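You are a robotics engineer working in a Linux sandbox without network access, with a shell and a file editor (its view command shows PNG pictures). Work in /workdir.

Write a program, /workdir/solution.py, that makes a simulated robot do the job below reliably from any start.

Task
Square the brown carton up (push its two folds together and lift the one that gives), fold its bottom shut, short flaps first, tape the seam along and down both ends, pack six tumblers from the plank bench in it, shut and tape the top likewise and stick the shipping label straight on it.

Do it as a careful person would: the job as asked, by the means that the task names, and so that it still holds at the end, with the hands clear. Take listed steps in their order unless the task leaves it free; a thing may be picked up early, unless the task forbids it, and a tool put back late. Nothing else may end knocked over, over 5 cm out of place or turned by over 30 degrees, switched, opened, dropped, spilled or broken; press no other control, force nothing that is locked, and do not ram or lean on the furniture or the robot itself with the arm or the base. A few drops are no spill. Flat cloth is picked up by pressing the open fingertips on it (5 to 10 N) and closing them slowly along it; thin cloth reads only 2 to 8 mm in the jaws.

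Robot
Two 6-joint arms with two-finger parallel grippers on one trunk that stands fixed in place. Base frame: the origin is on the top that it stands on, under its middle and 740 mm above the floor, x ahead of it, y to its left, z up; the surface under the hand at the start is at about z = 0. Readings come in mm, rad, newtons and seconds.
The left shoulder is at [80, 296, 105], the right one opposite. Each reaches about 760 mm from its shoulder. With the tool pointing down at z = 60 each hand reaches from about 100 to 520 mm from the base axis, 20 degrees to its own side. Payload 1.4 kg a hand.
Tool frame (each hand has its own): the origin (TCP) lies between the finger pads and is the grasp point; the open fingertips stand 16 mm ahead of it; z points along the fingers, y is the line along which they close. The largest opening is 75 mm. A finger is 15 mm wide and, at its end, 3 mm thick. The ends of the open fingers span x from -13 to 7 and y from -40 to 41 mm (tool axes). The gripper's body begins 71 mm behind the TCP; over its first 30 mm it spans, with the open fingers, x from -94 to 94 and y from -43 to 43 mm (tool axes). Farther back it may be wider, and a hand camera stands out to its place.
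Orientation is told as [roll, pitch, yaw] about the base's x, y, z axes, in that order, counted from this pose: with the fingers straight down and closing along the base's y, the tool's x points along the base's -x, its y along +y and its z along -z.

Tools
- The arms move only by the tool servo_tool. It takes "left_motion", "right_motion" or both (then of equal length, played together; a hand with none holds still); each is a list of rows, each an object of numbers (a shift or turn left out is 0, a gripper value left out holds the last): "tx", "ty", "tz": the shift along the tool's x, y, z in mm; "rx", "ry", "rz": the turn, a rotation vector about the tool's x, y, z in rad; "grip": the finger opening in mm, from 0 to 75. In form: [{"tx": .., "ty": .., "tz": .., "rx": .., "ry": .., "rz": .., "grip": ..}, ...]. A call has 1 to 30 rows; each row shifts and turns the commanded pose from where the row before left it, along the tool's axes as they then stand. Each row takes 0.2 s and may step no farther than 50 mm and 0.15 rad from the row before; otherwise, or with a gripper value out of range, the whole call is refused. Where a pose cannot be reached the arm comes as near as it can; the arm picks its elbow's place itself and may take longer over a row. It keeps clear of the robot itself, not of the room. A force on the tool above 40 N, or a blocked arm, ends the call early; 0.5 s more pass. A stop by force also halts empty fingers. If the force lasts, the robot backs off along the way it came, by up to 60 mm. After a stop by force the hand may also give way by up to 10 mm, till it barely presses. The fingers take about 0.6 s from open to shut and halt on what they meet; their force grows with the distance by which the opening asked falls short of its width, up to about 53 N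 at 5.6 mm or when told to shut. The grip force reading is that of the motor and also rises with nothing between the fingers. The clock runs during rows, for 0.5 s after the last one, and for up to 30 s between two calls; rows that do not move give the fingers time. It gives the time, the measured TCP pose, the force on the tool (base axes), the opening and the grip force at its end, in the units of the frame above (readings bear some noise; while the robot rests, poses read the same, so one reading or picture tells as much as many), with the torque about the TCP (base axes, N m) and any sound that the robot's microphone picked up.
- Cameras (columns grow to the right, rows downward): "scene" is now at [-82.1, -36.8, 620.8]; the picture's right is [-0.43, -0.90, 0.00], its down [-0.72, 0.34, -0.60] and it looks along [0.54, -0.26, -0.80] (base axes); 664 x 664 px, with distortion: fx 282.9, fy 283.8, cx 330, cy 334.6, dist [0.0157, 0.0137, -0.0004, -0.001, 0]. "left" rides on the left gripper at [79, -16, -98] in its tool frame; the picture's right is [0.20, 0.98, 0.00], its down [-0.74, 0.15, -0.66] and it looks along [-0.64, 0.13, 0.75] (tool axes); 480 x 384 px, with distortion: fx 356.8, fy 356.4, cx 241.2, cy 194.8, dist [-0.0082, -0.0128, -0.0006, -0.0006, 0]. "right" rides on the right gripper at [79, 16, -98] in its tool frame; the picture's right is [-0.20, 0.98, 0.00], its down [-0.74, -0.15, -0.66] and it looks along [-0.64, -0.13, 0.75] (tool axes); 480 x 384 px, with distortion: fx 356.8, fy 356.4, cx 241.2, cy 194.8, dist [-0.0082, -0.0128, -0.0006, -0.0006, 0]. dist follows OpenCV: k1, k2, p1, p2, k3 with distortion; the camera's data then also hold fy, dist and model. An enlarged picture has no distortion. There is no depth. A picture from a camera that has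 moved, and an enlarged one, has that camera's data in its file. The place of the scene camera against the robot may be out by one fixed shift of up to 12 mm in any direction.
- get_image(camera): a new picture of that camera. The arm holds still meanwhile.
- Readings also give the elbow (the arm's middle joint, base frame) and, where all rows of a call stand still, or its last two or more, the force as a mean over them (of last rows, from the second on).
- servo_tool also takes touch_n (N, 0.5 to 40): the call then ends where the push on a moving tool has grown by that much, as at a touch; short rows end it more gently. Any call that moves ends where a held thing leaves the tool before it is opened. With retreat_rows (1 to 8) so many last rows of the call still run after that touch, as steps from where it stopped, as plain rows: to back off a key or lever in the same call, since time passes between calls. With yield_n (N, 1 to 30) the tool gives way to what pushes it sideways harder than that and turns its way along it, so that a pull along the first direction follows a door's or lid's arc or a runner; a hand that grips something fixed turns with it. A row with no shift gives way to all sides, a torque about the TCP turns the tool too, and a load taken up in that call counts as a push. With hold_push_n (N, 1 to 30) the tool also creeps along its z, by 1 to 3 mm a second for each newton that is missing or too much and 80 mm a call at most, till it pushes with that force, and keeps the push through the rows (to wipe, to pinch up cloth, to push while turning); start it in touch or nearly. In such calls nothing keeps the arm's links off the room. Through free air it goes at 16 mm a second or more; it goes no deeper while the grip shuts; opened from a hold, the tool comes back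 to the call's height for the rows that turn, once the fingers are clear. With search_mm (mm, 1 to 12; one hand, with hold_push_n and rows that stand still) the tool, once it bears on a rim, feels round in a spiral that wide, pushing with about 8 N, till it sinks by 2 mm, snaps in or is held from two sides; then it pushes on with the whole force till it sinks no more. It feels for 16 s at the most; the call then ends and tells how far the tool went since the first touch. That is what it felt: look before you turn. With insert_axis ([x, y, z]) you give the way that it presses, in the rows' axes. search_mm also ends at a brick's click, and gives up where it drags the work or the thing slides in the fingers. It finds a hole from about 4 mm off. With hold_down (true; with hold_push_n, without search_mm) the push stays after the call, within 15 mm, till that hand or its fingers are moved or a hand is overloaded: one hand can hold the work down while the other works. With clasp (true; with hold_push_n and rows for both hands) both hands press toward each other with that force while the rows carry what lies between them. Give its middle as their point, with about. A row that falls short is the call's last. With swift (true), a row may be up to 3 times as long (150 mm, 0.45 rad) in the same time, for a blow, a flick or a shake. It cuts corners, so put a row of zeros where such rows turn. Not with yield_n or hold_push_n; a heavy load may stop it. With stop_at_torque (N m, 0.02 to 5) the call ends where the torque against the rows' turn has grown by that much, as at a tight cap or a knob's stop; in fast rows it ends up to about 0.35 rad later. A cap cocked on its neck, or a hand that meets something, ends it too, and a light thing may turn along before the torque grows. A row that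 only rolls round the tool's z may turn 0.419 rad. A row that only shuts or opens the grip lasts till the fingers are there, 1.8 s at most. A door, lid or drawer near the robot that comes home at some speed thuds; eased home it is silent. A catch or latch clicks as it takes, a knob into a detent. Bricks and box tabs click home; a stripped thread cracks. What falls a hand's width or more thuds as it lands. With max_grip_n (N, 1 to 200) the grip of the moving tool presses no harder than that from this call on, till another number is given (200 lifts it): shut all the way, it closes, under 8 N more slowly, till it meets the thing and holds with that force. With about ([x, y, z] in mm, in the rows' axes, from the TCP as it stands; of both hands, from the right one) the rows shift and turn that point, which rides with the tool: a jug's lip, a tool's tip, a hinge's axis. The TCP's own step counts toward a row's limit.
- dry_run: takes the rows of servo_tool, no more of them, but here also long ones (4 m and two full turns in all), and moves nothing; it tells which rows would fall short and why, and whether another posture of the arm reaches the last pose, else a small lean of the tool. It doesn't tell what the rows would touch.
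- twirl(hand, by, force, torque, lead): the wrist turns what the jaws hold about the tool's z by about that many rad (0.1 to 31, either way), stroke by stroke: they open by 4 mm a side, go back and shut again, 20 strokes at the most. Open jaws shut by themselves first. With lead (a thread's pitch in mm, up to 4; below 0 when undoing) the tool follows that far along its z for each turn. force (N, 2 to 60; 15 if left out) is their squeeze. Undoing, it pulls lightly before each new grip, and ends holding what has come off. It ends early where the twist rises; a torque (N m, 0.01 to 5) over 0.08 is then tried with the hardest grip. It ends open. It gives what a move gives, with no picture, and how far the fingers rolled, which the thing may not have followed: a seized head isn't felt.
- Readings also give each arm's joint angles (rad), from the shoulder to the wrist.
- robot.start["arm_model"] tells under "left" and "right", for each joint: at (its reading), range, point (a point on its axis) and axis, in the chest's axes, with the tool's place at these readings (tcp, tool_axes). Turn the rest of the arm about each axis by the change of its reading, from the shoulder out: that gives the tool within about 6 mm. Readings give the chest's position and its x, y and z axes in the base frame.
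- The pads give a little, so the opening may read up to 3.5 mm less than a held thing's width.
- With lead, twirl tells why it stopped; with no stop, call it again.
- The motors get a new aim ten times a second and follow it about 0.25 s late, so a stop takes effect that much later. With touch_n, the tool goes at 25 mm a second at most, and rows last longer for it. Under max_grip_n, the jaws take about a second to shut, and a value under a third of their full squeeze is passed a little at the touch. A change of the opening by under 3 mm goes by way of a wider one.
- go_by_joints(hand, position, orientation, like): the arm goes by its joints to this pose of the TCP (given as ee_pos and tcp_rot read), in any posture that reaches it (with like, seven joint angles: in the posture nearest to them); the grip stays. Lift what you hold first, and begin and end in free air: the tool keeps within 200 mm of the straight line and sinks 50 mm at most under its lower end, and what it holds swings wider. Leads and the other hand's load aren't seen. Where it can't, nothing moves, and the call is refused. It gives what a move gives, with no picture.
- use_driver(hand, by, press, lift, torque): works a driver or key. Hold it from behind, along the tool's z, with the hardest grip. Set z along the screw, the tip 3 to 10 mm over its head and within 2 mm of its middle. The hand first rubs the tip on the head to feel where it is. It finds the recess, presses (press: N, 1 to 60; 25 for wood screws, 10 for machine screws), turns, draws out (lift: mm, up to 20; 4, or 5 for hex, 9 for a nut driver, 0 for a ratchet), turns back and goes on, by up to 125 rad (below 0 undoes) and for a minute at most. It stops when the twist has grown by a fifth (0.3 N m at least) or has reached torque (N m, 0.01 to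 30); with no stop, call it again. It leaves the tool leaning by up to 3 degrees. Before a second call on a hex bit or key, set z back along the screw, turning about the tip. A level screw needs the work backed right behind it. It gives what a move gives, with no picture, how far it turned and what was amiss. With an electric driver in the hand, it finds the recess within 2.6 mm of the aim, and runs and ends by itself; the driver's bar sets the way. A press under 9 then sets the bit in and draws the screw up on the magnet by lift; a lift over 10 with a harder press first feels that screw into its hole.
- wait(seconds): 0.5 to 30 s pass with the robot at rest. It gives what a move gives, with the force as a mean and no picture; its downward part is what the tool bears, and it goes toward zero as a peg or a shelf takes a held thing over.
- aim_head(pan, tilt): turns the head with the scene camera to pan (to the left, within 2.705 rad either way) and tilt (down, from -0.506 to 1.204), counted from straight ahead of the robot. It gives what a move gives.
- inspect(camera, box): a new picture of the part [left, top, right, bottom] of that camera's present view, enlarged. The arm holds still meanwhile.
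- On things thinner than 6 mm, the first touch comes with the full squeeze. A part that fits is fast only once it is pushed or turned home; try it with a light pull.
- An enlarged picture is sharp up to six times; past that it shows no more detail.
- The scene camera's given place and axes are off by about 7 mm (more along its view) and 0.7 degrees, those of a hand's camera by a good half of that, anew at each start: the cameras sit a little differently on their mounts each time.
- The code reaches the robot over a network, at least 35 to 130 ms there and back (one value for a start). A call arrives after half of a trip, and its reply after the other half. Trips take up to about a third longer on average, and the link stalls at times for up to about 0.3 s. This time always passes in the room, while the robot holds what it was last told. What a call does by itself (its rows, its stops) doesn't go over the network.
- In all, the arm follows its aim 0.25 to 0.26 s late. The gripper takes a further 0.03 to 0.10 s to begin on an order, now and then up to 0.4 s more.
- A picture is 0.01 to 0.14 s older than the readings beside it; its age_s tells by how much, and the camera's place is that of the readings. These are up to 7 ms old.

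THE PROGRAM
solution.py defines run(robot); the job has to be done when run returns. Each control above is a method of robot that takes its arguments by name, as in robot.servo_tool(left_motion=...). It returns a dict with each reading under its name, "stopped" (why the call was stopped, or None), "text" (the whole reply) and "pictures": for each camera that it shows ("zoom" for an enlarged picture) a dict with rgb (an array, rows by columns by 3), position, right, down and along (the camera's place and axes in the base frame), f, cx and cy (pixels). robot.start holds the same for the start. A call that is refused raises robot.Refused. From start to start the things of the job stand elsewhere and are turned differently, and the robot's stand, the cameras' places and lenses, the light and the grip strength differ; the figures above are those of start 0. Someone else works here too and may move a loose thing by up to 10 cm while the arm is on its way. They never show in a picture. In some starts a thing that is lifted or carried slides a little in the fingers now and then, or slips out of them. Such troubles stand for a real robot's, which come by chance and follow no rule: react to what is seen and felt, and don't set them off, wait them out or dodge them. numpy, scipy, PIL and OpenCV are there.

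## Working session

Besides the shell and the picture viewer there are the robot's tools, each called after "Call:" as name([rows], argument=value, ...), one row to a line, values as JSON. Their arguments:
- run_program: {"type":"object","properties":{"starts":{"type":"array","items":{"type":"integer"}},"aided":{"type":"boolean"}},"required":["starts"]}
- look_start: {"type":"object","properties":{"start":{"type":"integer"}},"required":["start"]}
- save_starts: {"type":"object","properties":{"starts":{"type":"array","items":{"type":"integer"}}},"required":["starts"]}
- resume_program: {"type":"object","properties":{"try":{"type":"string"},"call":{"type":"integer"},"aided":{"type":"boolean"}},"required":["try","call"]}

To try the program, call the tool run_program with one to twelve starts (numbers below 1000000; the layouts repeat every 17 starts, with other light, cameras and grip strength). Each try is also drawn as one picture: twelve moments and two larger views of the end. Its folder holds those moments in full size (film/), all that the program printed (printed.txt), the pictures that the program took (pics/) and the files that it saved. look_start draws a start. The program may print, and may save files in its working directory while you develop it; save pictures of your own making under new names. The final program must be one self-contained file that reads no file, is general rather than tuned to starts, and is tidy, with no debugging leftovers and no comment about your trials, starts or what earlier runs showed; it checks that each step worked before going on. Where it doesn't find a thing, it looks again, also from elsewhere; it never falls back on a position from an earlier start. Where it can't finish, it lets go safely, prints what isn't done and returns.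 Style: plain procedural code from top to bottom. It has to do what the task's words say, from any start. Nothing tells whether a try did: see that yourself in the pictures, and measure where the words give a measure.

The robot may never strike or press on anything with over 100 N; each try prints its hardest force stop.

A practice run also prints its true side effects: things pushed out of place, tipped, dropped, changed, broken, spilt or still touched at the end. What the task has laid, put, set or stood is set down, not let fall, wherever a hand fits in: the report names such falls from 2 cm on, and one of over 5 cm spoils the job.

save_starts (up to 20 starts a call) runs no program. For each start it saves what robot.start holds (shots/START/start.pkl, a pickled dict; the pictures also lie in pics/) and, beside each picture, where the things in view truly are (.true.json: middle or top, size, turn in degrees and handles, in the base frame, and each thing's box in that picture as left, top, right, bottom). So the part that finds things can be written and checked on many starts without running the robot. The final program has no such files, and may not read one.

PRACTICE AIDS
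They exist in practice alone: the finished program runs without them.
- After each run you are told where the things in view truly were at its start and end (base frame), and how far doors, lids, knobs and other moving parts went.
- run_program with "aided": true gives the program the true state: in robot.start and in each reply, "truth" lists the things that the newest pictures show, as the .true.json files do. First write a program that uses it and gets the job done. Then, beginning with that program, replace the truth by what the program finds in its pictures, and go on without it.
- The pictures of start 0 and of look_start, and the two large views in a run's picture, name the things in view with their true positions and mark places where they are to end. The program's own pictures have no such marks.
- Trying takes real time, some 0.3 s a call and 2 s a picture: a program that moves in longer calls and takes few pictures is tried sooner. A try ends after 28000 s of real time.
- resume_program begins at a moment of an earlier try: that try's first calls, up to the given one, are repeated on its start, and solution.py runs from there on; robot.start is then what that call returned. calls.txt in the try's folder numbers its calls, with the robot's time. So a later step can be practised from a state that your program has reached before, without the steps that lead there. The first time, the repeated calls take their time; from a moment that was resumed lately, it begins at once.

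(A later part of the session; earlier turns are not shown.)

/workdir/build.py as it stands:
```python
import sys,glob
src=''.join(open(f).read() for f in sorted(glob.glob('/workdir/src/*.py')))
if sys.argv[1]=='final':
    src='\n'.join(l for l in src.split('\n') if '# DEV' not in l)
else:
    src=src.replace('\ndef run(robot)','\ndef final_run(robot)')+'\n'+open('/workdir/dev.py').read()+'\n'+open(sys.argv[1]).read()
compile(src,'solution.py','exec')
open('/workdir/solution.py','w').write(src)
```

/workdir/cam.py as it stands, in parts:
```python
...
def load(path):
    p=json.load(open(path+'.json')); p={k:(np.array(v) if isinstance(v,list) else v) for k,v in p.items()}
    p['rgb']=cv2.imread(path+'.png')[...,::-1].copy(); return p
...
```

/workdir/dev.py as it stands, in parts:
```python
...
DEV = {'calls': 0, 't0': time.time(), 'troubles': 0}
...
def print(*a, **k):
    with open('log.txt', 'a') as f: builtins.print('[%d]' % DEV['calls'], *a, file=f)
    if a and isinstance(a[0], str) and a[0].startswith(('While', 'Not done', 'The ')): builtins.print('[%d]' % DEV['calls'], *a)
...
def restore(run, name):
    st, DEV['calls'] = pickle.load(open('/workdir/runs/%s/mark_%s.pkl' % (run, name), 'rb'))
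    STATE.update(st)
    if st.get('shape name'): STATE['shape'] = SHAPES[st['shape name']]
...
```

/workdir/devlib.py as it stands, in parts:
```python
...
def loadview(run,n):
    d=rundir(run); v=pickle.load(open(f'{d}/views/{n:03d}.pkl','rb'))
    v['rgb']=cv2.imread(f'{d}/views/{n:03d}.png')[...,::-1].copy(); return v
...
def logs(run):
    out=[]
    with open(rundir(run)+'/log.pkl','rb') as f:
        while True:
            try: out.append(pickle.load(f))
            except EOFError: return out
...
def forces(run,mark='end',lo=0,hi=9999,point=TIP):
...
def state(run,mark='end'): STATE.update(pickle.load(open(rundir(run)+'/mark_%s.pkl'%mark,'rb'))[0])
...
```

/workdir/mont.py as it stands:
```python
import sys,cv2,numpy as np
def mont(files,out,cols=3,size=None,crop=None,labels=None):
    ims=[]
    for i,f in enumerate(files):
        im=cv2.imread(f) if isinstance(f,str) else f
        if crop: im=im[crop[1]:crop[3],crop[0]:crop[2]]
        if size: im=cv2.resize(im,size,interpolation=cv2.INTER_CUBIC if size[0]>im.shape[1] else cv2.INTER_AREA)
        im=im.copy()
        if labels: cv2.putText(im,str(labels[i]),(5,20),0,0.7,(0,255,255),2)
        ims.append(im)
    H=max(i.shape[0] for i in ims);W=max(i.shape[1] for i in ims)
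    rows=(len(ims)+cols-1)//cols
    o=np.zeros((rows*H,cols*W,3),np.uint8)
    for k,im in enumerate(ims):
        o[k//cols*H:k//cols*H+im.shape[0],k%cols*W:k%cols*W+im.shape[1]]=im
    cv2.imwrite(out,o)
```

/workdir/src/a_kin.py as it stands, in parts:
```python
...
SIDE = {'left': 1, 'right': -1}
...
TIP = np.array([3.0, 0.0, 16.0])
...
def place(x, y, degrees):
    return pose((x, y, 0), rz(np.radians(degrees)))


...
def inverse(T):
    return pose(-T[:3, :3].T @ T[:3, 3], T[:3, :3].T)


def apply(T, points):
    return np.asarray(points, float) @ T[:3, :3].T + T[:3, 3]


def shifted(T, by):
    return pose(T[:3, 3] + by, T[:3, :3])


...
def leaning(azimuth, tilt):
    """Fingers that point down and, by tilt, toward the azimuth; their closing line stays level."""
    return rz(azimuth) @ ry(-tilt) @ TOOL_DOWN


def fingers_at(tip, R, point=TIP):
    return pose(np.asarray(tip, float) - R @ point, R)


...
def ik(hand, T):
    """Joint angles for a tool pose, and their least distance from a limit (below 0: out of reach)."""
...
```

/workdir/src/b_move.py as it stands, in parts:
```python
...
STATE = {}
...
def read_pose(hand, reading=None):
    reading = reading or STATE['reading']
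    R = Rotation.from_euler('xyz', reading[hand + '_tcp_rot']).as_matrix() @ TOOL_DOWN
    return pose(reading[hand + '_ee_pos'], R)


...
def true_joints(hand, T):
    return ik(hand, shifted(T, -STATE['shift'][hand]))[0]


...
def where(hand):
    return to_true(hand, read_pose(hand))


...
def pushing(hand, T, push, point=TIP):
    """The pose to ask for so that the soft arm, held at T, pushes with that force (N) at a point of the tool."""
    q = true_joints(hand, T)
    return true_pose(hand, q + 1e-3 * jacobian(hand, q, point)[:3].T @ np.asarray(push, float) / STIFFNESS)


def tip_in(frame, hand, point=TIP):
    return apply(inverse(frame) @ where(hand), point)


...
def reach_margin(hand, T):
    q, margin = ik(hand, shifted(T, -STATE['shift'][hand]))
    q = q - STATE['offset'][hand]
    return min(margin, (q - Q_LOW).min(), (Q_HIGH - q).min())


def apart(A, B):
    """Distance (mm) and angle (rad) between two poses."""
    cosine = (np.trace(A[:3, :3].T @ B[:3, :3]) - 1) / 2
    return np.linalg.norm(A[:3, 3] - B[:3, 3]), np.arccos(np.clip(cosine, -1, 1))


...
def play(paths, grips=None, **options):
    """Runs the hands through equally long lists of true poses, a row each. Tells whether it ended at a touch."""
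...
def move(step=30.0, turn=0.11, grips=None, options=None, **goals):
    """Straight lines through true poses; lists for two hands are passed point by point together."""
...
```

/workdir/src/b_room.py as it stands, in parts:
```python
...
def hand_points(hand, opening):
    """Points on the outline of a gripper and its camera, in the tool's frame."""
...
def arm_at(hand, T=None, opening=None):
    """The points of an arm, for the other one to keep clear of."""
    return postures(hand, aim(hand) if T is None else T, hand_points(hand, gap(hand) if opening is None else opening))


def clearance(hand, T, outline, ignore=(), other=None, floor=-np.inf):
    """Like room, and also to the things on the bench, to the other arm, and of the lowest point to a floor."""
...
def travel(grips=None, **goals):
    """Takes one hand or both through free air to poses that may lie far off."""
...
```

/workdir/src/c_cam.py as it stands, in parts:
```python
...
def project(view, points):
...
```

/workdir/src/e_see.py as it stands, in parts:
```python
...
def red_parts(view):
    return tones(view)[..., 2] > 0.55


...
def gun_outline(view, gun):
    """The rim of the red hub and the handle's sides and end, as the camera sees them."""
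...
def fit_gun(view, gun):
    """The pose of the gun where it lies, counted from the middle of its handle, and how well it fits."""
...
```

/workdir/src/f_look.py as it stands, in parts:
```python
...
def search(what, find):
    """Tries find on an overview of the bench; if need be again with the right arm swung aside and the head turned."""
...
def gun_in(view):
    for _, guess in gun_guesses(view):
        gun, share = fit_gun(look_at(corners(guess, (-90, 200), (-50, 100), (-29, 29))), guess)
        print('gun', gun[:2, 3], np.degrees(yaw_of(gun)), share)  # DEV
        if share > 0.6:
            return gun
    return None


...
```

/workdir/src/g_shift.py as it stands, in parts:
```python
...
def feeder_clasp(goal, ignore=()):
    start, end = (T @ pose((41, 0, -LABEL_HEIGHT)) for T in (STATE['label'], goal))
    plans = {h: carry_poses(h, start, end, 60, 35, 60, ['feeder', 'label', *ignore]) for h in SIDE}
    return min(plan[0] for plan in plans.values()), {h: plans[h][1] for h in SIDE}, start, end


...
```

```bash
cd /workdir; cat > o <<'EOF'
#!/bin/bash
# ./o RUN [first call] [last call]
d=$(ls -d /workdir/runs/$1* | tail -1); echo $d
awk -F'[][]' -v a=${2:-0} -v b=${3:-99999} '$2+0>=a && $2+0<=b' $d/log.txt | sed -E 's/ (K|L|R|Kb|Fb|Lb|Rb)=(8[7-9]|9[0-3])//g; s/,None//g; s/ +/ /g; s/\. / /g; s/\.\]/]/g; s/\[ /[/g' | grep -v -E "${HIDE:-^xxx}" | cut -c1-${W:-200}
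EOF
for s in 2 4 9 0; do ./o 060_start$s; done; cat sheet.py
```

```text
/workdir/runs/060_start2
[49] calibration 20 0.5893220518482851 [0.1 -0.1 1.2 0.3 0.5 -0.2 -0.4 -0.3 0.4 0.3 0.3 -0.6 2.3 0.6 -0.5 0.3 -1 -0 -1.1 0.2 0.3 -0.2 0.1 0.4 0.3 -0.1 -0.5 -0 0.3 -0.4 0.8 -0 -2.4 -0.2 -0.5 -0.8 -0.2 
[49] calibration 20 0.6177606355852696 [0 -0.1 1.2 0.3 0.6 -0.2 -0.3 -0.3 0.4 0.3 0.2 -0.6 2.3 0.6 -0.5 0.2 -1 0 -1.2 0.3 0.3 -0.2 0.1 0.5 0.3 -0.1 -0.5 -0 0.4 -0.4 0.9 0.1 -2.2 -0.1 -0.5 -0.8 -0.2 0.
[49] MARK calibrate clock 68.5 real 133 cpu 31
[58] tumblers [[266.0, 8.0], [334.0, 97.0], [306.0, 211.0], [182.0, 11.0], [180.0, 87.0], [209.0, 183.0]]
[60] gun [87.01 -527.41] 14.944848636778966 0.6415094339622641
[60] MARK survey clock 97.3 real 185 cpu 43
[60] berth 18 [40 10]
[60] route 21.993 7
[60] relocate left 0 [400 200]
[62] take left tumbler 1 [334 97] [-1.7 0.7]
[69] relocate left 0 [360 300]
[71] take left tumbler 2 [306 211] [-0.9 -0.7]
[78] relocate right 0 [380 -280]
[81] take right tumbler 0 [266 8] [-1.9 1.5]
[88] relocate left 0 [200 360]
[91] take left tumbler 5 [209 183] [0.2 -1.1]
[98] relocate right 0 [380 -380]
[101] take right tumbler 3 [182 11] [-1.9 -1.4]
[108] relocate right 0 [420 -460]
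[110] take right tumbler 4 [180 87] [-0.9 -1.6]
[118] slide feeder 18
[120] confirm label (np.float64(0.0008344425879155131), np.float64(3.424873630830918e-05))
[122] STOP ['stopped in row 15 (left hand): the arm was blocked (hand on something outside); the commanded pose is now the measured one']
[122] While making room: a move ended early: stopped in row 15 (left hand): the arm was blocked (hand on something outside); the commanded pose is now the measured one
[122] ['make_room', 'slide_feeder', 'carry', 'move', 'play']
[122] MARK trouble1 clock 230.1 real 333 cpu 48
[124] C=([183,-150,2.0],-86,0) Ft=0 I=([144,-153,74.0],-86) K=178 Kt=0 L=2 Lt=0
[124] MARK end clock 230.1 real 336 cpu 49
/workdir/runs/060_start4
[49] calibration 20 0.44936399605374905 [-0.4 -0.8 -0 -0.6 -2.1 1.4 -0.1 -0.5 -0.1 -0.2 -0.4 -0.3 -0.6 -0.6 -0.3 -0.8 -1 -0.4 -0.6 -0 0.3 0 0 0.4 0.6 -0.7 -0.1 0.9 0.7 -2.1 0.1 0 -0.4 -0.3 0.4 -0.1 -0
[49] calibration 20 0.4287710325718126 [-0.4 -0.8 0.1 -0.6 -2.1 1.4 -0.2 -0.4 -0.1 -0.2 -0.3 -0.3 -0.6 -0.6 -0.3 -0.8 -0.9 -0.5 -0.5 -0 0.3 0 -0 0.4 0.6 -0.7 -0.1 0.9 0.7 -2 0.2 0 -0.4 -0.3 0.4 -0.2 -
[49] MARK calibrate clock 67.9 real 139 cpu 35
[63] tumblers [[179.0, -146.0], [236.0, -203.0], [237.0, -89.0], [350.0, -204.0], [293.0, -146.0], [396.0, -302.0]]
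[65] gun [555.11 -751.63] 45.09436492936063 0.6226415094339622
[65] MARK survey clock 98.8 real 208 cpu 49
[65] route 21.522766723947942 17
[65] relocate right 0.7 [420 -140]
[67] take right tumbler 5 [396 -302] [-2 0.9]
[70] tight way right 3 [7, 39]
[74] relocate right 0 [400 -40]
[76] take right tumbler 3 [350 -204] [-2.1 0 ]
[83] relocate right 0 [380 60]
[85] take right tumbler 4 [293 -146] [-1.2 1.2]
[92] relocate left 0 [360 160]
[95] take left tumbler 2 [237 -89] [-32.5 12.9]
[95] While making room: a tumbler is not where it was
[95] ['make_room', 'clear_tumblers', '<genexpr>', 'relocate', 'take_tumbler']
[95] MARK trouble1 clock 170.3 real 277 cpu 52
[97] C=([343,-463,2.0],-45,0) Fb=0 Ft=0 I=([315,-491,74.0],-45) L=2 Lb=0 Lt=0
[97] MARK end clock 170.3 real 281 cpu 53
/workdir/runs/060_start9
[49] calibration 20 0.7409392557466844 [0.6 0.6 0.4 -0.3 -0.7 -0.2 0.5 -1 0 1.1 -1.2 0.3 -0.9 1.3 0.5 -0.9 0.1 -2.2 -1.4 -0.9 -0.6 0.3 -0.4 0.5 -0.2 -0.8 0.1 0.8 -0.6 1.1 -1.2 0.7 -0.8 -0.8 -0 0.7 -0 
[49] calibration 20 0.721129031397328 [0.5 0.7 0.4 -0.1 -0.5 -0.3 0.4 -0.9 0 1.1 -1.2 0.3 -0.9 1.3 0.5 -0.8 0.2 -2.3 -1.3 -1 -0.7 0.3 -0.4 0.6 -0.2 -0.8 0.1 0.8 -0.6 1 -1.2 0.6 -0.8 -0.9 -0.1 0.6 0.1 
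[49] MARK calibrate clock 68.8 real 124 cpu 27
[66] tumblers [[343.0, -128.0], [371.0, 267.0], [201.0, 162.0], [190.0, 84.0], [279.0, 169.0], [210.0, 302.0]]
[68] gun [106.41 -443.99] 0.2588356950747491 0.49056603773584906
[69] gun [255.89 -425.46] 170.75289716682127 0.09433962264150944
[72] gun [106.95 -444.47] 1.001366626040264 0.39622641509433965
[73] gun [106.76 -444.34] 0.7295006351015575 0.39622641509433965
[76] gun [107 -444.97] 0.47870681868046033 0.37735849056603776
[77] gun [106.86 -444.96] 0.4324883768990416 0.4339622641509434
[81] gun [105.56 -443.09] 0.3832439638590562 0.37735849056603776
[82] gun [255.46 -435.16] 162.24955885985244 0.07547169811320754
[84] While finding the things: tape gun not found
[84] ['survey', 'see_gun', 'search']
[84] MARK trouble1 clock 126.3 real 225 cpu 50
[86] C=([134,-79,2.0],-91,0) I=([94,-78,74.0],-91)
[86] MARK end clock 126.3 real 228 cpu 50
/workdir/runs/060_start0
[49] calibration 20 0.5485092177050784 [0.4 0.2 0.2 0.1 -0.1 -0.2 0.1 -0.6 -0.2 0.5 -0.8 -0.1 -0.2 0.4 -1.1 -1.3 -0.9 -2.4 -0.4 -0.4 0.3 0.2 -0.3 0.3 -0.1 -1.1 -0.1 0.5 -0.3 1.4 0.1 0.9 -1.9 0.2 -0.1 
[49] calibration 20 0.529652770426562 [0.4 0.3 0.3 0 -0.1 -0.2 0.1 -0.5 -0.1 0.5 -0.8 -0 -0.3 0.4 -1.1 -1.2 -0.9 -2.4 -0.5 -0.5 0.3 0.2 -0.3 0.3 -0.1 -1 -0.2 0.5 -0.3 1.3 0.1 0.9 -1.8 0.3 -0.1 0.3 -0.
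[49] MARK calibrate clock 70.7 real 136 cpu 32
[60] tumblers [[349.0, -254.0], [271.0, -48.0], [249.0, -195.0], [314.0, -140.0], [171.0, -125.0], [473.0, -273.0]]
[62] gun [585.65 -709.94] 44.65743934424514 0.49056603773584906
[63] gun [585.94 -710.45] 44.84297729106583 0.49056603773584906
[66] gun [585.64 -710.18] 44.71617774458253 0.8113207547169812
[67] MARK survey clock 127.0 real 215 cpu 48
[67] route 21.985 15
[67] relocate right 0 [440 -360]
[69] take right tumbler 0 [349 -254] [16.8 6.9]
[69] While making room: a tumbler is not where it was
[69] ['make_room', 'clear_tumblers', '<genexpr>', 'relocate', 'take_tumbler']
[69] MARK trouble1 clock 130.1 real 220 cpu 48
[71] C=([245,-433,2.0],-48,0) Fb=0 Ft=0 K=178 Kt=0 L=2 Lb=0 Lt=0
[71] MARK end clock 130.1 real 224 cpu 48
# usage: sheet.py run first last cols size
import sys,glob,cv2
from mont import mont
d=sorted(glob.glob(f'/workdir/runs/{sys.argv[1]}*'))[-1]
a=sys.argv[2]; cols=int(sys.argv[3]); sz=int(sys.argv[4])
fs=sorted(glob.glob(d+'/views/*.png'),key=lambda f:int(f.split('/')[-1].split('.')[0]))
num=lambda f:int(f.split('/')[-1].split('.')[0])
if a.startswith('last'): fs=fs[-int(a[4:]):]
elif '-' in a: lo,hi=map(int,a.split('-')); fs=[f for f in fs if lo<=num(f)<=hi]
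else: fs=[f for f in fs if num(f) in map(int,a.split(','))]
ims=[]
for f in fs:
    im=cv2.imread(f); k=sz/im.shape[1]; ims.append(cv2.resize(im,None,fx=k,fy=k,interpolation=cv2.INTER_AREA if k<1 else cv2.INTER_CUBIC))
mont(ims,'/workdir/v/a.png',cols,labels=[num(f) for f in fs]); print(len(fs),'pictures')
```

```bash
cd /workdir; cat > t.py <<'EOF'
from devlib import *
ims=[]
for r,cs in (('060_start9',(68,72)),('060_start0',(62,66)),('060_start4',(65,)),('060_start2',(60,))):
    state(r)
    for c in cs:
        v=loadview(r,c)
        g={'060_start9':place(106,-444,0),'060_start0':place(585.6,-710,44.7)}.get(r) 
        g=STATE['gun'] if g is None else shifted(g,29*Z)
        g,sh=fit_gun(v,g); im=v['rgb'][...,::-1].copy()
        cs_,_=cv2.findContours(red_parts(v).astype(np.uint8),cv2.RETR_LIST,cv2.CHAIN_APPROX_NONE); cv2.drawContours(im,cs_,-1,(255,255,0),1)
        for p in project(v,gun_outline(v,g)): cv2.circle(im,tuple(np.int32(p)),2,(0,255,0),-1)
        print(r,c,sh); ims.append(cv2.resize(im,(500,500)))
for c in (123,124): ims.append(cv2.resize(loadview('060_start2',c)['rgb'][...,::-1],(500,500)))
mont(ims,'v/a.png',4)
forces('060_start2',lo=119,hi=122)
EOF
python3 t.py
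```

```text
060_start9 68 0.4716981132075472
060_start9 72 0.39622641509433965
060_start0 62 0.49056603773584906
060_start0 66 0.8113207547169812
060_start4 65 0.6226415094339622
060_start2 60 0.6415094339622641
119 l tip [427.  40. 110.] F [-0.4 -0.6 -1.3] | r tip [ 420. -131.  109.] F [ 0.2  0.8 -1.8]
121 l tip [424.  30.  38.] F [-0.2 -0.2 -0.8] | r tip [ 420. -119.   39.] F [ 0.5  0.7 -1.9]
122 l tip [421.  29.  34.] F [  2.  -20.1  -0.3] | r tip [ 417. -122.   38.] F [ 4.6 23.6 -1.4]
```

View /workdir/v/a.png

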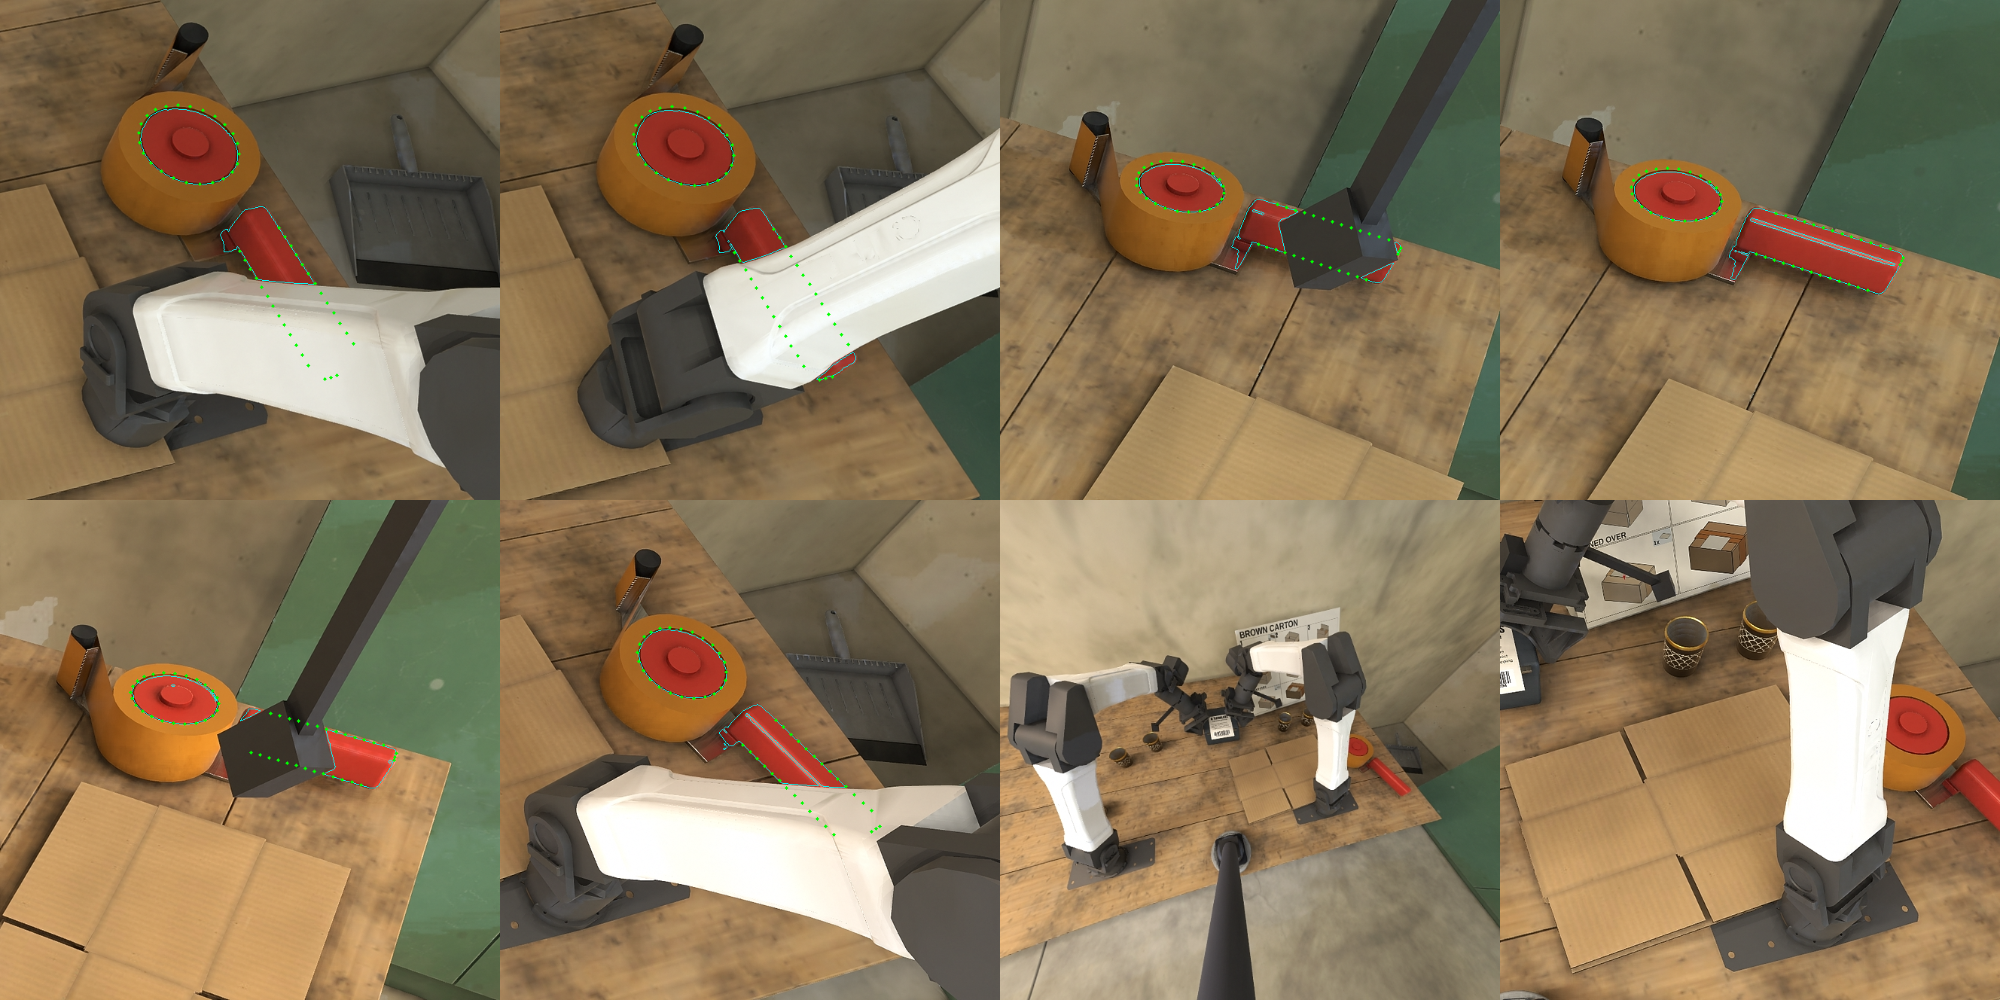

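```bash
cd /workdir; for r in 054 055 056; do echo == $r; awk '/^def experiment/{p=1} p' runs/${r}_start2/solution.py | head -30; done; cut -c1-200 runs/056_start2/printed.txt | head -30
```

```text
== 054
def experiment():
    restore('053_start2','end')
    C=STATE['C']=pose((177,-35,0),rz(rad(10))); note_carton(C,97)
    STATE['solids']['feeder']=solid((405,-45,37),rad(-2),(142,120,75))
    put_gun_back(pose((87,-527,29),rz(rad(15)))); park('right'); mark('gun back')
    F=pose((417,-45,0),rz(rad(-2))); G=pose((490,-45,0),rz(rad(-2)))
    STATE['solids'].pop('feeder')
    carry(F,G,60,38); park('left','right'); look_at([(380,40,0),(560,-130,75),(560,40,75),(380,-130,0)]); label_truth(); mark('moved')
== 055
def experiment():
    restore('054_start2','end')
    F=pose((417,-45,0),rz(rad(-2)))
    at=lambda out,z: F@on_wall(vec(0,60+out,z),-Y,0*Z,0.6)
    travel({'left':45},left=at(25,105)); move(step=20,left=at(12,38))
    for f in (4,8,12,16,20,25):
        move(step=8,left=pushing('left',at(0,38),-f*F[:3,1])); print(f,tip_in(F,'left').round(1),force('left'))
        if tip_in(F,'left')[1]<48: break
    move(step=10,left=[at(14,38),at(25,105)]); park('left'); look_at(FB); label_truth()
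== 056
def experiment():
    restore('055_start2','end')
    F=pose((417,-60,0),rz(rad(-3)))
    at=lambda h,x,out,z: F@on_wall(vec(x,SIDE[h]*(60+out),z),-SIDE[h]*Y,0*Z,0.55)
    travel({h:60 for h in SIDE},**{h:at(h,8,25,115) for h in SIDE}); move(step=20,**{h:at(h,8,12,35) for h in SIDE})
    def hold(x,squeeze,ahead):
        move(step=8,**{h:pushing(h,at(h,8+x,0,35),-squeeze*SIDE[h]*F[:3,1]+ahead*F[:3,0]) for h in SIDE})
        print(x,squeeze,ahead,*[tip_in(F,h).round(1) for h in SIDE])
    hold(0,4,0); hold(0,20,0); look_at(FB); hold(0,20,4); hold(0,20,7); hold(20,20,7); hold(40,20,7); look_at(FB); label_truth(); hold(60,20,7); hold(80,20,7); hold(80,20,0); hold(80,3,0)
    move(step=10,**{h:[at(h,88,14,35),at(h,88,25,115)] for h in SIDE}); park('left','right'); look_at(FB); label_truth()
   tight way right 4 [59, -39]
0 4 0 [ 2.1 61.6 27.8] [ 13.3 -63.8  39.7]
0 20 0 [ 2.3 55.8 30. ] [ 11.7 -60.1  41.4]
0 20 4 [ 3.5 57.  30. ] [ 13.  -60.6  41.8]
0 20 7 [ 4.4 58.2 29.8] [ 13.9 -60.5  42. ]
20 20 7 [28.4 60.5 30. ] [ 39.4 -56.6  43.1]
40 20 7 [49.5 61.8 29.6] [ 60.  -54.8  43.1]
     {'name': 'shipping label', 'centre': [429.0, -58.0, 75.0], 'yaw': -93.0, 'tilt': 0, 'foot_top_z': [74.0, 76.0]}
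     {'name': 'label feeder', 'centre': [462.0, -60.0, 38.0], 'yaw': -93.0, 'tilt': 0, 'foot_top_z': [0.0, 75.0]}
60 20 7 [71.1 62.2 29.7] [ 80.9 -53.3  43.5]
80 20 7 [90.  62.  29.5] [ 99.9 -52.3  43.3]
80 20 0 [89.4 59.5 30.3] [ 98.3 -51.7  43.4]
80 3 0 [89.9 67.4 27.7] [100.  -57.1  41.1]
   tight way right 20 [-52, 59]
     {'name': 'shipping label', 'centre': [468.0, -59.0, 75.0], 'yaw': -92.0, 'tilt': 0, 'foot_top_z': [74.0, 76.0]}
MARK end call 579 clock 1083.8 real 51
```

```bash
cd /workdir; grep -l 'blocked' runs/*/printed.txt | tr '\n' ' '; cat > t.py <<'EOF'
from devlib import *
rows=[]
for d in sorted(glob.glob('runs/0[2-6]*')):
    if not os.path.exists(d+'/log.pkl'): continue
    for n,cmd,r in logs(d[5:]):
        for h in SIDE:
            T=read_pose(h,r); dq=ik(h,cmd[h])[0]-ik(h,T)[0]; a=apart(T,cmd[h])
            rows.append((a[0],a[1],d[5:],n,h,dq,str(r['stopped'])[:60],np.linalg.norm(r[h+'_force'])))
rows.sort(key=lambda r:-r[0])
k=0
for r in rows:
    if r[6]=='None' and k<14 or 'block' in r[6]: k+=r[6]=='None'; print(round(r[0]),round(r[1],2),*r[2:7],round(r[7]))
print([r['text'][:600] for n,c,r in logs('060_start2') if n==122])
EOF
python3 t.py; tail -4 runs/060_start2/calls.txt | cut -c1-300
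```

```text
runs/024_start2/printed.txt runs/060_start2/printed.txt 208 0.6 040_start2 394 right [-1.13 -0.16  0.66 -0.09 -0.87 -0.16] None 2
168 0.56 060_start2 122 right [ 0.09  0.17 -0.31 -0.28 -0.34  0.01] stopped in row 15 (left hand): the arm was blocked (hand on  2
165 0.59 024_start2 129 right [-0.    0.07  0.1   0.38  0.    0.11] stopped in row 27 (right hand): the arm was blocked; the com 1
153 0.53 024_start2 130 right [ 0.01  0.09  0.09  0.33 -0.03  0.17] stopped in row 26 (right hand): the arm was blocked; the com 1
127 0.44 053_start2 478 left [-0.02  0.06  0.08  0.3   0.06 -0.06] None 15
127 0.43 052_start2 478 left [-0.02  0.07  0.08  0.29  0.06 -0.06] None 14
127 0.44 053_start2 480 left [-0.02  0.06  0.08  0.31  0.06 -0.06] None 14
127 0.44 053_start2 481 left [-0.02  0.06  0.08  0.31  0.06 -0.06] None 14
127 0.43 052_start2 489 left [-0.02  0.06  0.08  0.29  0.06 -0.06] None 15
127 0.43 052_start2 485 left [-0.02  0.06  0.08  0.29  0.06 -0.06] None 15
127 0.43 052_start2 486 left [-0.02  0.06  0.08  0.29  0.06 -0.06] None 14
127 0.43 052_start2 487 left [-0.02  0.06  0.08  0.29  0.06 -0.06] None 15
127 0.43 052_start2 488 left [-0.02  0.06  0.08  0.29  0.06 -0.06] None 15
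127 0.43 052_start2 490 left [-0.02  0.06  0.08  0.29  0.06 -0.06] None 15
127 0.43 052_start2 480 left [-0.02  0.06  0.08  0.29  0.06 -0.06] None 14
127 0.43 052_start2 481 left [-0.02  0.07  0.08  0.29  0.06 -0.06] None 13
127 0.43 052_start2 491 left [-0.02  0.06  0.08  0.29  0.06 -0.06] None 14
126 0.49 060_start2 122 left [ 0.01  0.12 -0.24 -0.23 -0.28 -0.08] stopped in row 15 (left hand): the arm was blocked (hand on  2
5 0.01 024_start2 129 left [-0.03  0.01 -0.02  0.   -0.02 -0.  ] stopped in row 27 (right hand): the arm was blocked; the com 0
4 0.01 024_start2 130 left [-0.02  0.01 -0.02  0.   -0.02  0.  ] stopped in row 26 (right hand): the arm was blocked; the com 2
['clock: 230.1\nleft_ee_pos: [417.7, 20.8, 70.2]\nleft_tcp_rot: [0.129, -0.663, -1.674]\nleft_force: [1.8, -0.1, 0.3]\nleft_torque: [0.13, -0.03, -0.02]\nleft_finger_gap: 60.6\nleft_grip_force: 0.1\nleft_joint angles: [0.55, 0.403, 0.0, 1.625, 0.661, 1.052, -0.958]\nleft_elbow: [162.0, 235.7, 348.3]\nright_ee_pos: [418.9, -127.3, 57.2]\nright_tcp_rot: [0.003, -0.432, 1.536]\nright_force: [1.4, -0.3, -0.7]\nright_torque: [-0.12, 0.03, 0.02]\nright_finger_gap: 60.3\nright_grip_force: 0.0\nright_joint angles: [0.379, 0.41, 0.0, 1.592, 0.96, 1.175, -1.121]\nright_elbow: [175.9, -250.9, 347.9]\nleft joints allow a tu']
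121 226.6 s servo_tool
122 230.1 s servo_tool
123 230.2 s get_image
124 230.3 s inspect
```

```bash
cd /workdir; cat > t.py <<'EOF'
from devlib import *
rows=[]
for d in sorted(glob.glob('runs/0[2-6]*')):
    if not os.path.exists(d+'/log.pkl'): continue
    prev=None
    for n,cmd,r in logs(d[5:]):
        now={h:(apart(read_pose(h,r),cmd[h]),ik(h,cmd[h])[0]-ik(h,read_pose(h,r))[0]) for h in SIDE}
        if prev:
          for h in SIDE: rows.append((now[h][0][0]-prev[h][0][0],now[h][0],d[5:],n,h,now[h][1],str(r['stopped'])[:40],round(r['clock']-pc,1)))
        prev=now; pc=r['clock']
rows.sort(key=lambda r:-r[0])
for r in rows[:16]: print(round(r[0]),np.round(r[1],2),*r[2:])
for run,ns in (('060_start2',(122,)),('024_start2',(129,))):
  print([[l for l in r['text'].split('\n') if not l.startswith(('left_','right_','chest','head'))] for n,c,r in logs(run) if n in ns])
EOF
python3 t.py
```

```text
205 [207.83   0.6 ] 040_start2 394 right [-1.13 -0.16  0.66 -0.09 -0.87 -0.16] None 3.6
163 [167.61   0.56] 060_start2 122 right [ 0.09  0.17 -0.31 -0.28 -0.34  0.01] stopped in row 15 (left hand): the arm w 3.5
123 [125.84   0.49] 060_start2 122 left [ 0.01  0.12 -0.24 -0.23 -0.28 -0.08] stopped in row 15 (left hand): the arm w 3.5
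121 [127.25   0.43] 052_start2 478 left [-0.02  0.07  0.08  0.29  0.06 -0.06] None 5.8
120 [127.47   0.44] 053_start2 478 left [-0.02  0.06  0.08  0.3   0.06 -0.06] None 5.7
120 [164.58   0.59] 024_start2 129 right [-0.    0.07  0.1   0.38  0.    0.11] stopped in row 27 (right hand): the arm  6.6
114 [121.56   0.41] 050_start2 478 left [-0.02  0.06  0.07  0.28  0.05 -0.06] None 5.2
87 [95.73  0.32] 048_start2 473 left [-0.01  0.04  0.06  0.22  0.01 -0.04] None 4.4
87 [95.79  0.32] 046_start2 473 left [-0.01  0.04  0.06  0.22  0.01 -0.04] None 4.4
85 [91.9   0.31] 031_start2 178 left [ 0.    0.04  0.06  0.22  0.01 -0.04] None 4.2
77 [82.75  0.29] 039_start2 375 right [ 0.04  0.04  0.06  0.17 -0.04  0.04] None 4.6
67 [67.19  0.06] 046_start2 498 left [-0.02 -0.07 -0.22  0.25  0.01 -0.03] None 0.9
66 [73.98  0.29] 053_start2 503 left [-0.01  0.04  0.07  0.16  0.12 -0.01] None 4.0
65 [71.71  0.28] 052_start2 500 left [-0.01  0.04  0.07  0.14  0.12 -0.  ] None 4.5
58 [63.05  0.26] 050_start2 490 left [-0.02  0.03  0.06  0.13  0.13 -0.02] None 4.2
56 [78.17  0.31] 056_start2 566 left [ 0.08 -0.02 -0.03 -0.15 -0.19  0.01] None 2.2
[['clock: 230.1', "left joints allow a turn about the tool's z of: [1.047, -3.142]", "right joints allow a turn about the tool's z of: [3.316, -0.873]", 'stops so far: 1', 'stopped in row 15 (left hand): the arm was blocked (hand on something outside); the commanded pose is now the measured one']]
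[['clock: 246.2', "right joints allow a turn about the tool's z of: [2.443, -1.571]", 'stops so far: 1', 'stopped in row 27 (right hand): the arm was blocked; the commanded pose is now the measured one']]
```

```bash
cd /workdir; sed -i 's/if share > 0.6:/if share > 0.33:/' src/f_look.py; cat > e.py <<'EOF'
import re
def experiment(robot):
    restore('060_start4','calibrate')
    h='left'
    for spot,az,tilt,rate,chunk in (((330,160,0),-0.45,0.9,1,30),((330,160,0),-0.45,0.9,1,3),((250,130,0),-1.6,0.8,1,30),((330,160,0),-0.45,0.5,1,30),((330,160,0),-0.45,0.9,3,30)):
        T=fingers_at(spot,leaning(az,tilt))
        travel({h:40},**{h:shifted(T,40*Z)}); move(step=10,**{h:T})
        fs=list(np.arange(2,37,rate*1.2))
        for i in range(0,len(fs),chunk):
            path=[pushing(h,T,-f*Z) for f in fs[i:i+chunk]]
            path=[U for U in path if reach_margin(h,U)>0]
            if not path: break
            try: play({h:path}); U=path[-1]; k=None
            except Trouble as t:
                k=int(re.search(r'row (\d+)',str(t)).group(1)); U=path[k-1]; msg=str(t)[20:110]
            if k: break
        builtins.print(az,tilt,rate,chunk,'F',fs[i+(k or len(path))-1],np.round(apart(U,where(h)),2),true_joints(h,U)-true_joints(h,where(h)),k and msg)
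        move(step=20,**{h:[where(h),shifted(T,40*Z)]})
EOF
python3 build.py e.py
```

```text
(no output)
```

Call:
resume_program(try="060_start4", call=49)

```text
start 4: the program ran to its end; ended at 127 s after 26 calls; force stops 0; side effects: none; picture: runs/061_start4/film.png
truly, at the start (base frame, mm): tumbler middle [239.0, -89.0, 29.0], turned -45.0 degrees; tumbler middle [400.0, -301.0, 29.0], turned 38.0 degrees; tumbler middle [239.0, -204.0, 29.0], turned -45.0 degrees; tumbler middle [354.0, -204.0, 29.0], turned -45.0 degrees; tumbler middle [296.0, -146.0, 29.0], turned -45.0 degrees; tumbler middle [182.0, -146.0, 29.0], turned -45.0 degrees; shipping label middle [469.0, -267.0, 75.0], turned -45.0 degrees; label feeder middle [492.0, -243.0, 38.0], turned -45.0 degrees; brown carton left top flap middle [376.0, -387.0, 8.0], turned to 0.0 degrees (shut 90.0, open 0.0); brown carton front top flap middle [400.0, -406.0, 2.0], turned to 0.0 degrees (shut 90.0, open 0.0); brown carton left wall middle [322.0, -442.0, 8.0], turned to 2.0 degrees (shut 90.0, open 0.0); brown carton back top flap middle [499.0, -505.0, 11.0], turned to 0.0 degrees (shut 90.0, open 0.0); brown carton left bottom flap middle [267.0, -497.0, 8.0], turned to 0.0 degrees (shut 90.0, open 0.0); brown carton front bottom flap middle [285.0, -521.0, 2.0], turned to 0.0 degrees (shut 90.0, open 0.0); brown carton back wall middle [442.0, -562.0, 11.0], turned to 178.0 degrees (shut 90.0, open 0.0); brown carton back bottom flap middle [384.0, -620.0, 11.0], turned to 0.0 degrees (shut 90.0, open 0.0)
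truly, at the end (base frame, mm): brown carton middle [343.0, -463.0, 2.0], turned -45.0 degrees; tumbler middle [239.0, -89.0, 29.0], turned -45.0 degrees; brown carton inside top [315.0, -491.0, 74.0], turned -45.0 degrees; tumbler middle [400.0, -301.0, 29.0], turned 38.0 degrees; tumbler middle [239.0, -204.0, 29.0], turned -45.0 degrees; tumbler middle [354.0, -204.0, 29.0], turned -45.0 degrees; tumbler middle [296.0, -146.0, 29.0], turned -45.0 degrees; tumbler middle [182.0, -146.0, 29.0], turned -45.0 degrees; shipping label middle [469.0, -267.0, 75.0], turned -45.0 degrees; label feeder middle [492.0, -243.0, 38.0], turned -45.0 degrees
truly, parts that move: brown carton left top flap turns from 90 (shut) to 0 (open) degrees: 0 at the start, 0 to 0 on the way, 0 at the end; brown carton front top flap turns from 90 (shut) to 0 (open) degrees: 0 at the start, 0 to 0 on the way, 0 at the end; brown carton left wall turns from 90 (shut) to 0 (open) degrees: 2 at the start, 2 to 2 on the way, 2 at the end; brown carton back top flap turns from 90 (shut) to 0 (open) degrees: 0 at the start, 0 to 0 on the way, 0 at the end; brown carton left bottom flap turns from 90 (shut) to 0 (open) degrees: 0 at the start, 0 to 0 on the way, 0 at the end; brown carton front bottom flap turns from 90 (shut) to 0 (open) degrees: 0 at the start, 0 to 0 on the way, 0 at the end; brown carton back wall turns from 90 (shut) to 0 (open) degrees: 178 at the start, 178 to 178 on the way, 178 at the end; brown carton back bottom flap turns from 90 (shut) to 0 (open) degrees: 0 at the start, 0 to 0 on the way, 0 at the end
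-0.45 0.9 1 30 F 33.2 [229.15   0.83] [ 0.    0.12  0.15  0.56 -0.02 -0.  ] stopped in row 27 (left hand): the arm was blocked (hand on something outside); the comman
-0.45 0.9 1 3 F 18.800000000000004 [138.53   0.49] [ 0.    0.07  0.08  0.34 -0.   -0.01] stopped in row 3 (left hand): the arm was blocked (hand on something outside); the command
-1.6 0.8 1 30 F 36.800000000000004 [121.38   0.47] [ 0.    0.1   0.12  0.17  0.29 -0.01] None
-0.45 0.5 1 30 F 36.800000000000004 [141.95   0.52] [-0.    0.13  0.13  0.27 -0.    0.  ] None
-0.45 0.9 3 30 F 34.4 [235.76   0.86] [-0.    0.13  0.15  0.57 -0.02 -0.  ] stopped in row 10 (left hand): the arm was blocked (hand on something outside); the comman
calls 75 clock 127 real 103
```

```bash
cd /workdir; cat > e.py <<'EOF'
def replay_state(run,call):
    with open('/workdir/runs/%s/log.pkl'%run,'rb') as f:
        while True:
            n,cmd,r=pickle.load(f)
            if n==call: break
    STATE['command']=cmd; STATE['reading']=r; DEV['calls']=call; STATE['astray']=set()
def experiment(robot):
    restore('060_start2','trouble1'); replay_state('060_start2',121)
    goal=shifted(STATE['label'],(40,10,0))
    margin,poses,start,end=feeder_clasp(goal)
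    builtins.print([np.arcsin(-poses[h][2][2,2]).round(2) for h in SIDE])
    for f in (4,8,11,14,17,20):
        U={h:pushing(h,poses[h][2],-f*SIDE[h]*start[:3,1]) for h in SIDE}
        d=clearance('left',U['left'],hand_points('left',60),STATE['solids'],arm_at('right',U['right'],60))
        try:
            move(step=8,**U); msg=[l[:200] for l in STATE['reading']['text'].split('\n') if 'reach' in l or 'short' in l]
        except Trouble as t: msg=t
        builtins.print(f,round(d),[apply(inverse(start)@U[h],TIP).round() for h in SIDE],[tip_in(start,h).round() for h in SIDE],[true_joints(h,U[h])-true_joints(h,where(h)) for h in SIDE],msg)
        if isinstance(msg,Trouble): break
EOF
python3 build.py e.py
```

```text
(no output)
```

Call:
resume_program(try="060_start2", call=121)

```text
start 2: the program ran to its end; ended at 233 s after 6 calls; force stops 0; side effects: order label feed is still touched; picture: runs/062_start2/film.png
truly, at the start (base frame, mm): tumbler middle [269.0, 6.0, 29.0], turned -106.0 degrees; brown carton inside top [144.0, -153.0, 74.0], turned -86.0 degrees; tumbler middle [337.0, 95.0, 29.0], turned -98.0 degrees; tumbler middle [184.0, 84.0, 29.0], turned -82.0 degrees; tumbler middle [309.0, 208.0, 29.0], turned -109.0 degrees; tumbler middle [212.0, 179.0, 29.0], turned -66.0 degrees; tumbler middle [186.0, 9.0, 29.0], turned -96.0 degrees; shipping label middle [384.0, -43.0, 75.0], turned -92.0 degrees; brown carton back top flap middle [275.0, -283.0, 11.0], turned to 0.0 degrees (shut 90.0, open 0.0); carton leaflet middle [591.0, -367.0, 133.0], turned -81.0 degrees; brown carton back wall middle [194.0, -289.0, 11.0], turned to 178.0 degrees (shut 90.0, open 0.0); brown carton front top flap middle [264.0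, -143.0, 2.0], turned to 0.0 degrees (shut 90.0, open 0.0); brown carton left top flap middle [258.0, -114.0, 8.0], turned to 0.0 degrees (shut 90.0, open 0.0); label feeder middle [417.0, -45.0, 38.0], turned -92.0 degrees; red tape gun middle [173.0, -487.0, 29.0], turned 15.0 degrees; brown carton left wall middle [181.0, -120.0, 8.0], turned to 2.0 degrees (shut 90.0, open 0.0)
truly, at the end (base frame, mm): tumbler middle [404.0, 196.0, 29.0], turned -78.0 degrees; brown carton inside top [144.0, -153.0, 74.0], turned -86.0 degrees; tumbler middle [363.0, 295.0, 29.0], turned -89.0 degrees; tumbler middle [383.0, -281.0, 29.0], turned -158.0 degrees; tumbler middle [200.0, 357.0, 29.0], turned 16.0 degrees; tumbler middle [385.0, -380.0, 29.0], turned 163.0 degrees; shipping label middle [384.0, -43.0, 75.0], turned -92.0 degrees; label feeder middle [417.0, -45.0, 38.0], turned -92.0 degrees; brown carton front top flap middle [264.0, -143.0, 2.0], turned to 0.0 degrees (shut 90.0, open 0.0); brown carton left top flap middle [258.0, -114.0, 8.0], turned to 0.0 degrees (shut 90.0, open 0.0); brown carton back top flap middle [275.0, -283.0, 11.0], turned to 0.0 degrees (shut 90.0, open 0.0); brown carton left wall middle [181.0, -120.0, 8.0], turned to 2.0 degrees (shut 90.0, open 0.0); brown carton back wall middle [194.0, -289.0, 11.0], turned to 178.0 degrees (shut 90.0, open 0.0); carton leaflet middle [591.0, -367.0, 133.0], turned -81.0 degrees; brown carton left bottom flap middle [104.0, -126.0, 8.0], turned to 0.0 degrees (shut 90.0, open 0.0); brown carton front bottom flap middle [102.0, -156.0, 2.0], turned to 0.0 degrees (shut 90.0, open 0.0)
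truly, parts that move: brown carton back top flap turns from 90 (shut) to 0 (open) degrees: 0 at the start, 0 to 0 on the way, 0 at the end; brown carton back wall turns from 90 (shut) to 0 (open) degrees: 178 at the start, 178 to 178 on the way, 178 at the end; brown carton front top flap turns from 90 (shut) to 0 (open) degrees: 0 at the start, 0 to 0 on the way, 0 at the end; brown carton left top flap turns from 90 (shut) to 0 (open) degrees: 0 at the start, 0 to 0 on the way, 0 at the end; brown carton left wall turns from 90 (shut) to 0 (open) degrees: 2 at the start, 2 to 2 on the way, 2 at the end; brown carton left bottom flap turns from 90 (shut) to 0 (open) degrees: 0 at the start, 0 to 0 on the way, 0 at the end; brown carton front bottom flap turns from 90 (shut) to 0 (open) degrees: 0 at the start, 0 to 0 on the way, 0 at the end; brown carton back bottom flap turns from 90 (shut) to 0 (open) degrees: 0 at the start, 0 to 0 on the way, 0 at the end
[np.float64(0.95), np.float64(1.1)]
4 0 [array([ 1., 39., 44.]), array([  2., -38.,  42.])] [array([-3., 67., 37.]), array([  0., -72.,  39.])] [array([ 0.03,  0.02, -0.02, -0.07, -0.05,  0.02]), array([ 0.04,  0.02, -0.01, -0.06, -0.08,  0.02])] []
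8 -1 [array([ 1., 19., 55.]), array([  3., -17.,  49.])] [array([-3., 66., 38.]), array([ -0., -71.,  39.])] [array([ 0.04,  0.01, -0.02, -0.11, -0.11,  0.01]), array([ 0.05,  0.01, -0.02, -0.11, -0.14,  0.03])] []
11 -7 [array([-0.,  5., 63.]), array([ 3., -1., 56.])] [array([-3., 65., 38.]), array([  0., -70.,  40.])] [array([ 0.06,  0.01, -0.03, -0.15, -0.15,  0.01]), array([ 0.06,  0.01, -0.01, -0.14, -0.18,  0.04])] []
14 -5 [array([-2., -9., 72.]), array([ 2., 14., 63.])] [array([-2., 64., 38.]), array([  0., -69.,  40.])] [array([ 0.07,  0.01, -0.03, -0.18, -0.19,  0.01]), array([ 0.08,  0.01, -0.02, -0.18, -0.22,  0.04])] []
17 -15 [array([ -4., -23.,  81.]), array([ 1., 30., 71.])] [array([-2., 63., 39.]), array([  0., -68.,  40.])] [array([ 0.08,  0.01, -0.03, -0.22, -0.23,  0.01]), array([ 0.09,  0.01, -0.02, -0.21, -0.27,  0.04])] ['left hand out of reach, approached as far as the arm can: row 3 (row 3: the arm would meet the other arm; short by 4.0 mm and 0.017 rad)']
20 -25 [array([ -7., -37.,  91.]), array([-1., 44., 80.])] [array([-4., 73., 36.]), array([ -3., -78.,  38.])] [array([ 0.1 ,  0.01, -0.04, -0.28, -0.3 ,  0.02]), array([ 0.1 ,  0.  , -0.03, -0.27, -0.35,  0.05])] a move ended early: stopped in row 2 (left hand): the arm was blocked (hand on something outside); the commanded pose is now the measured one
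calls 127 clock 233 real 197
```

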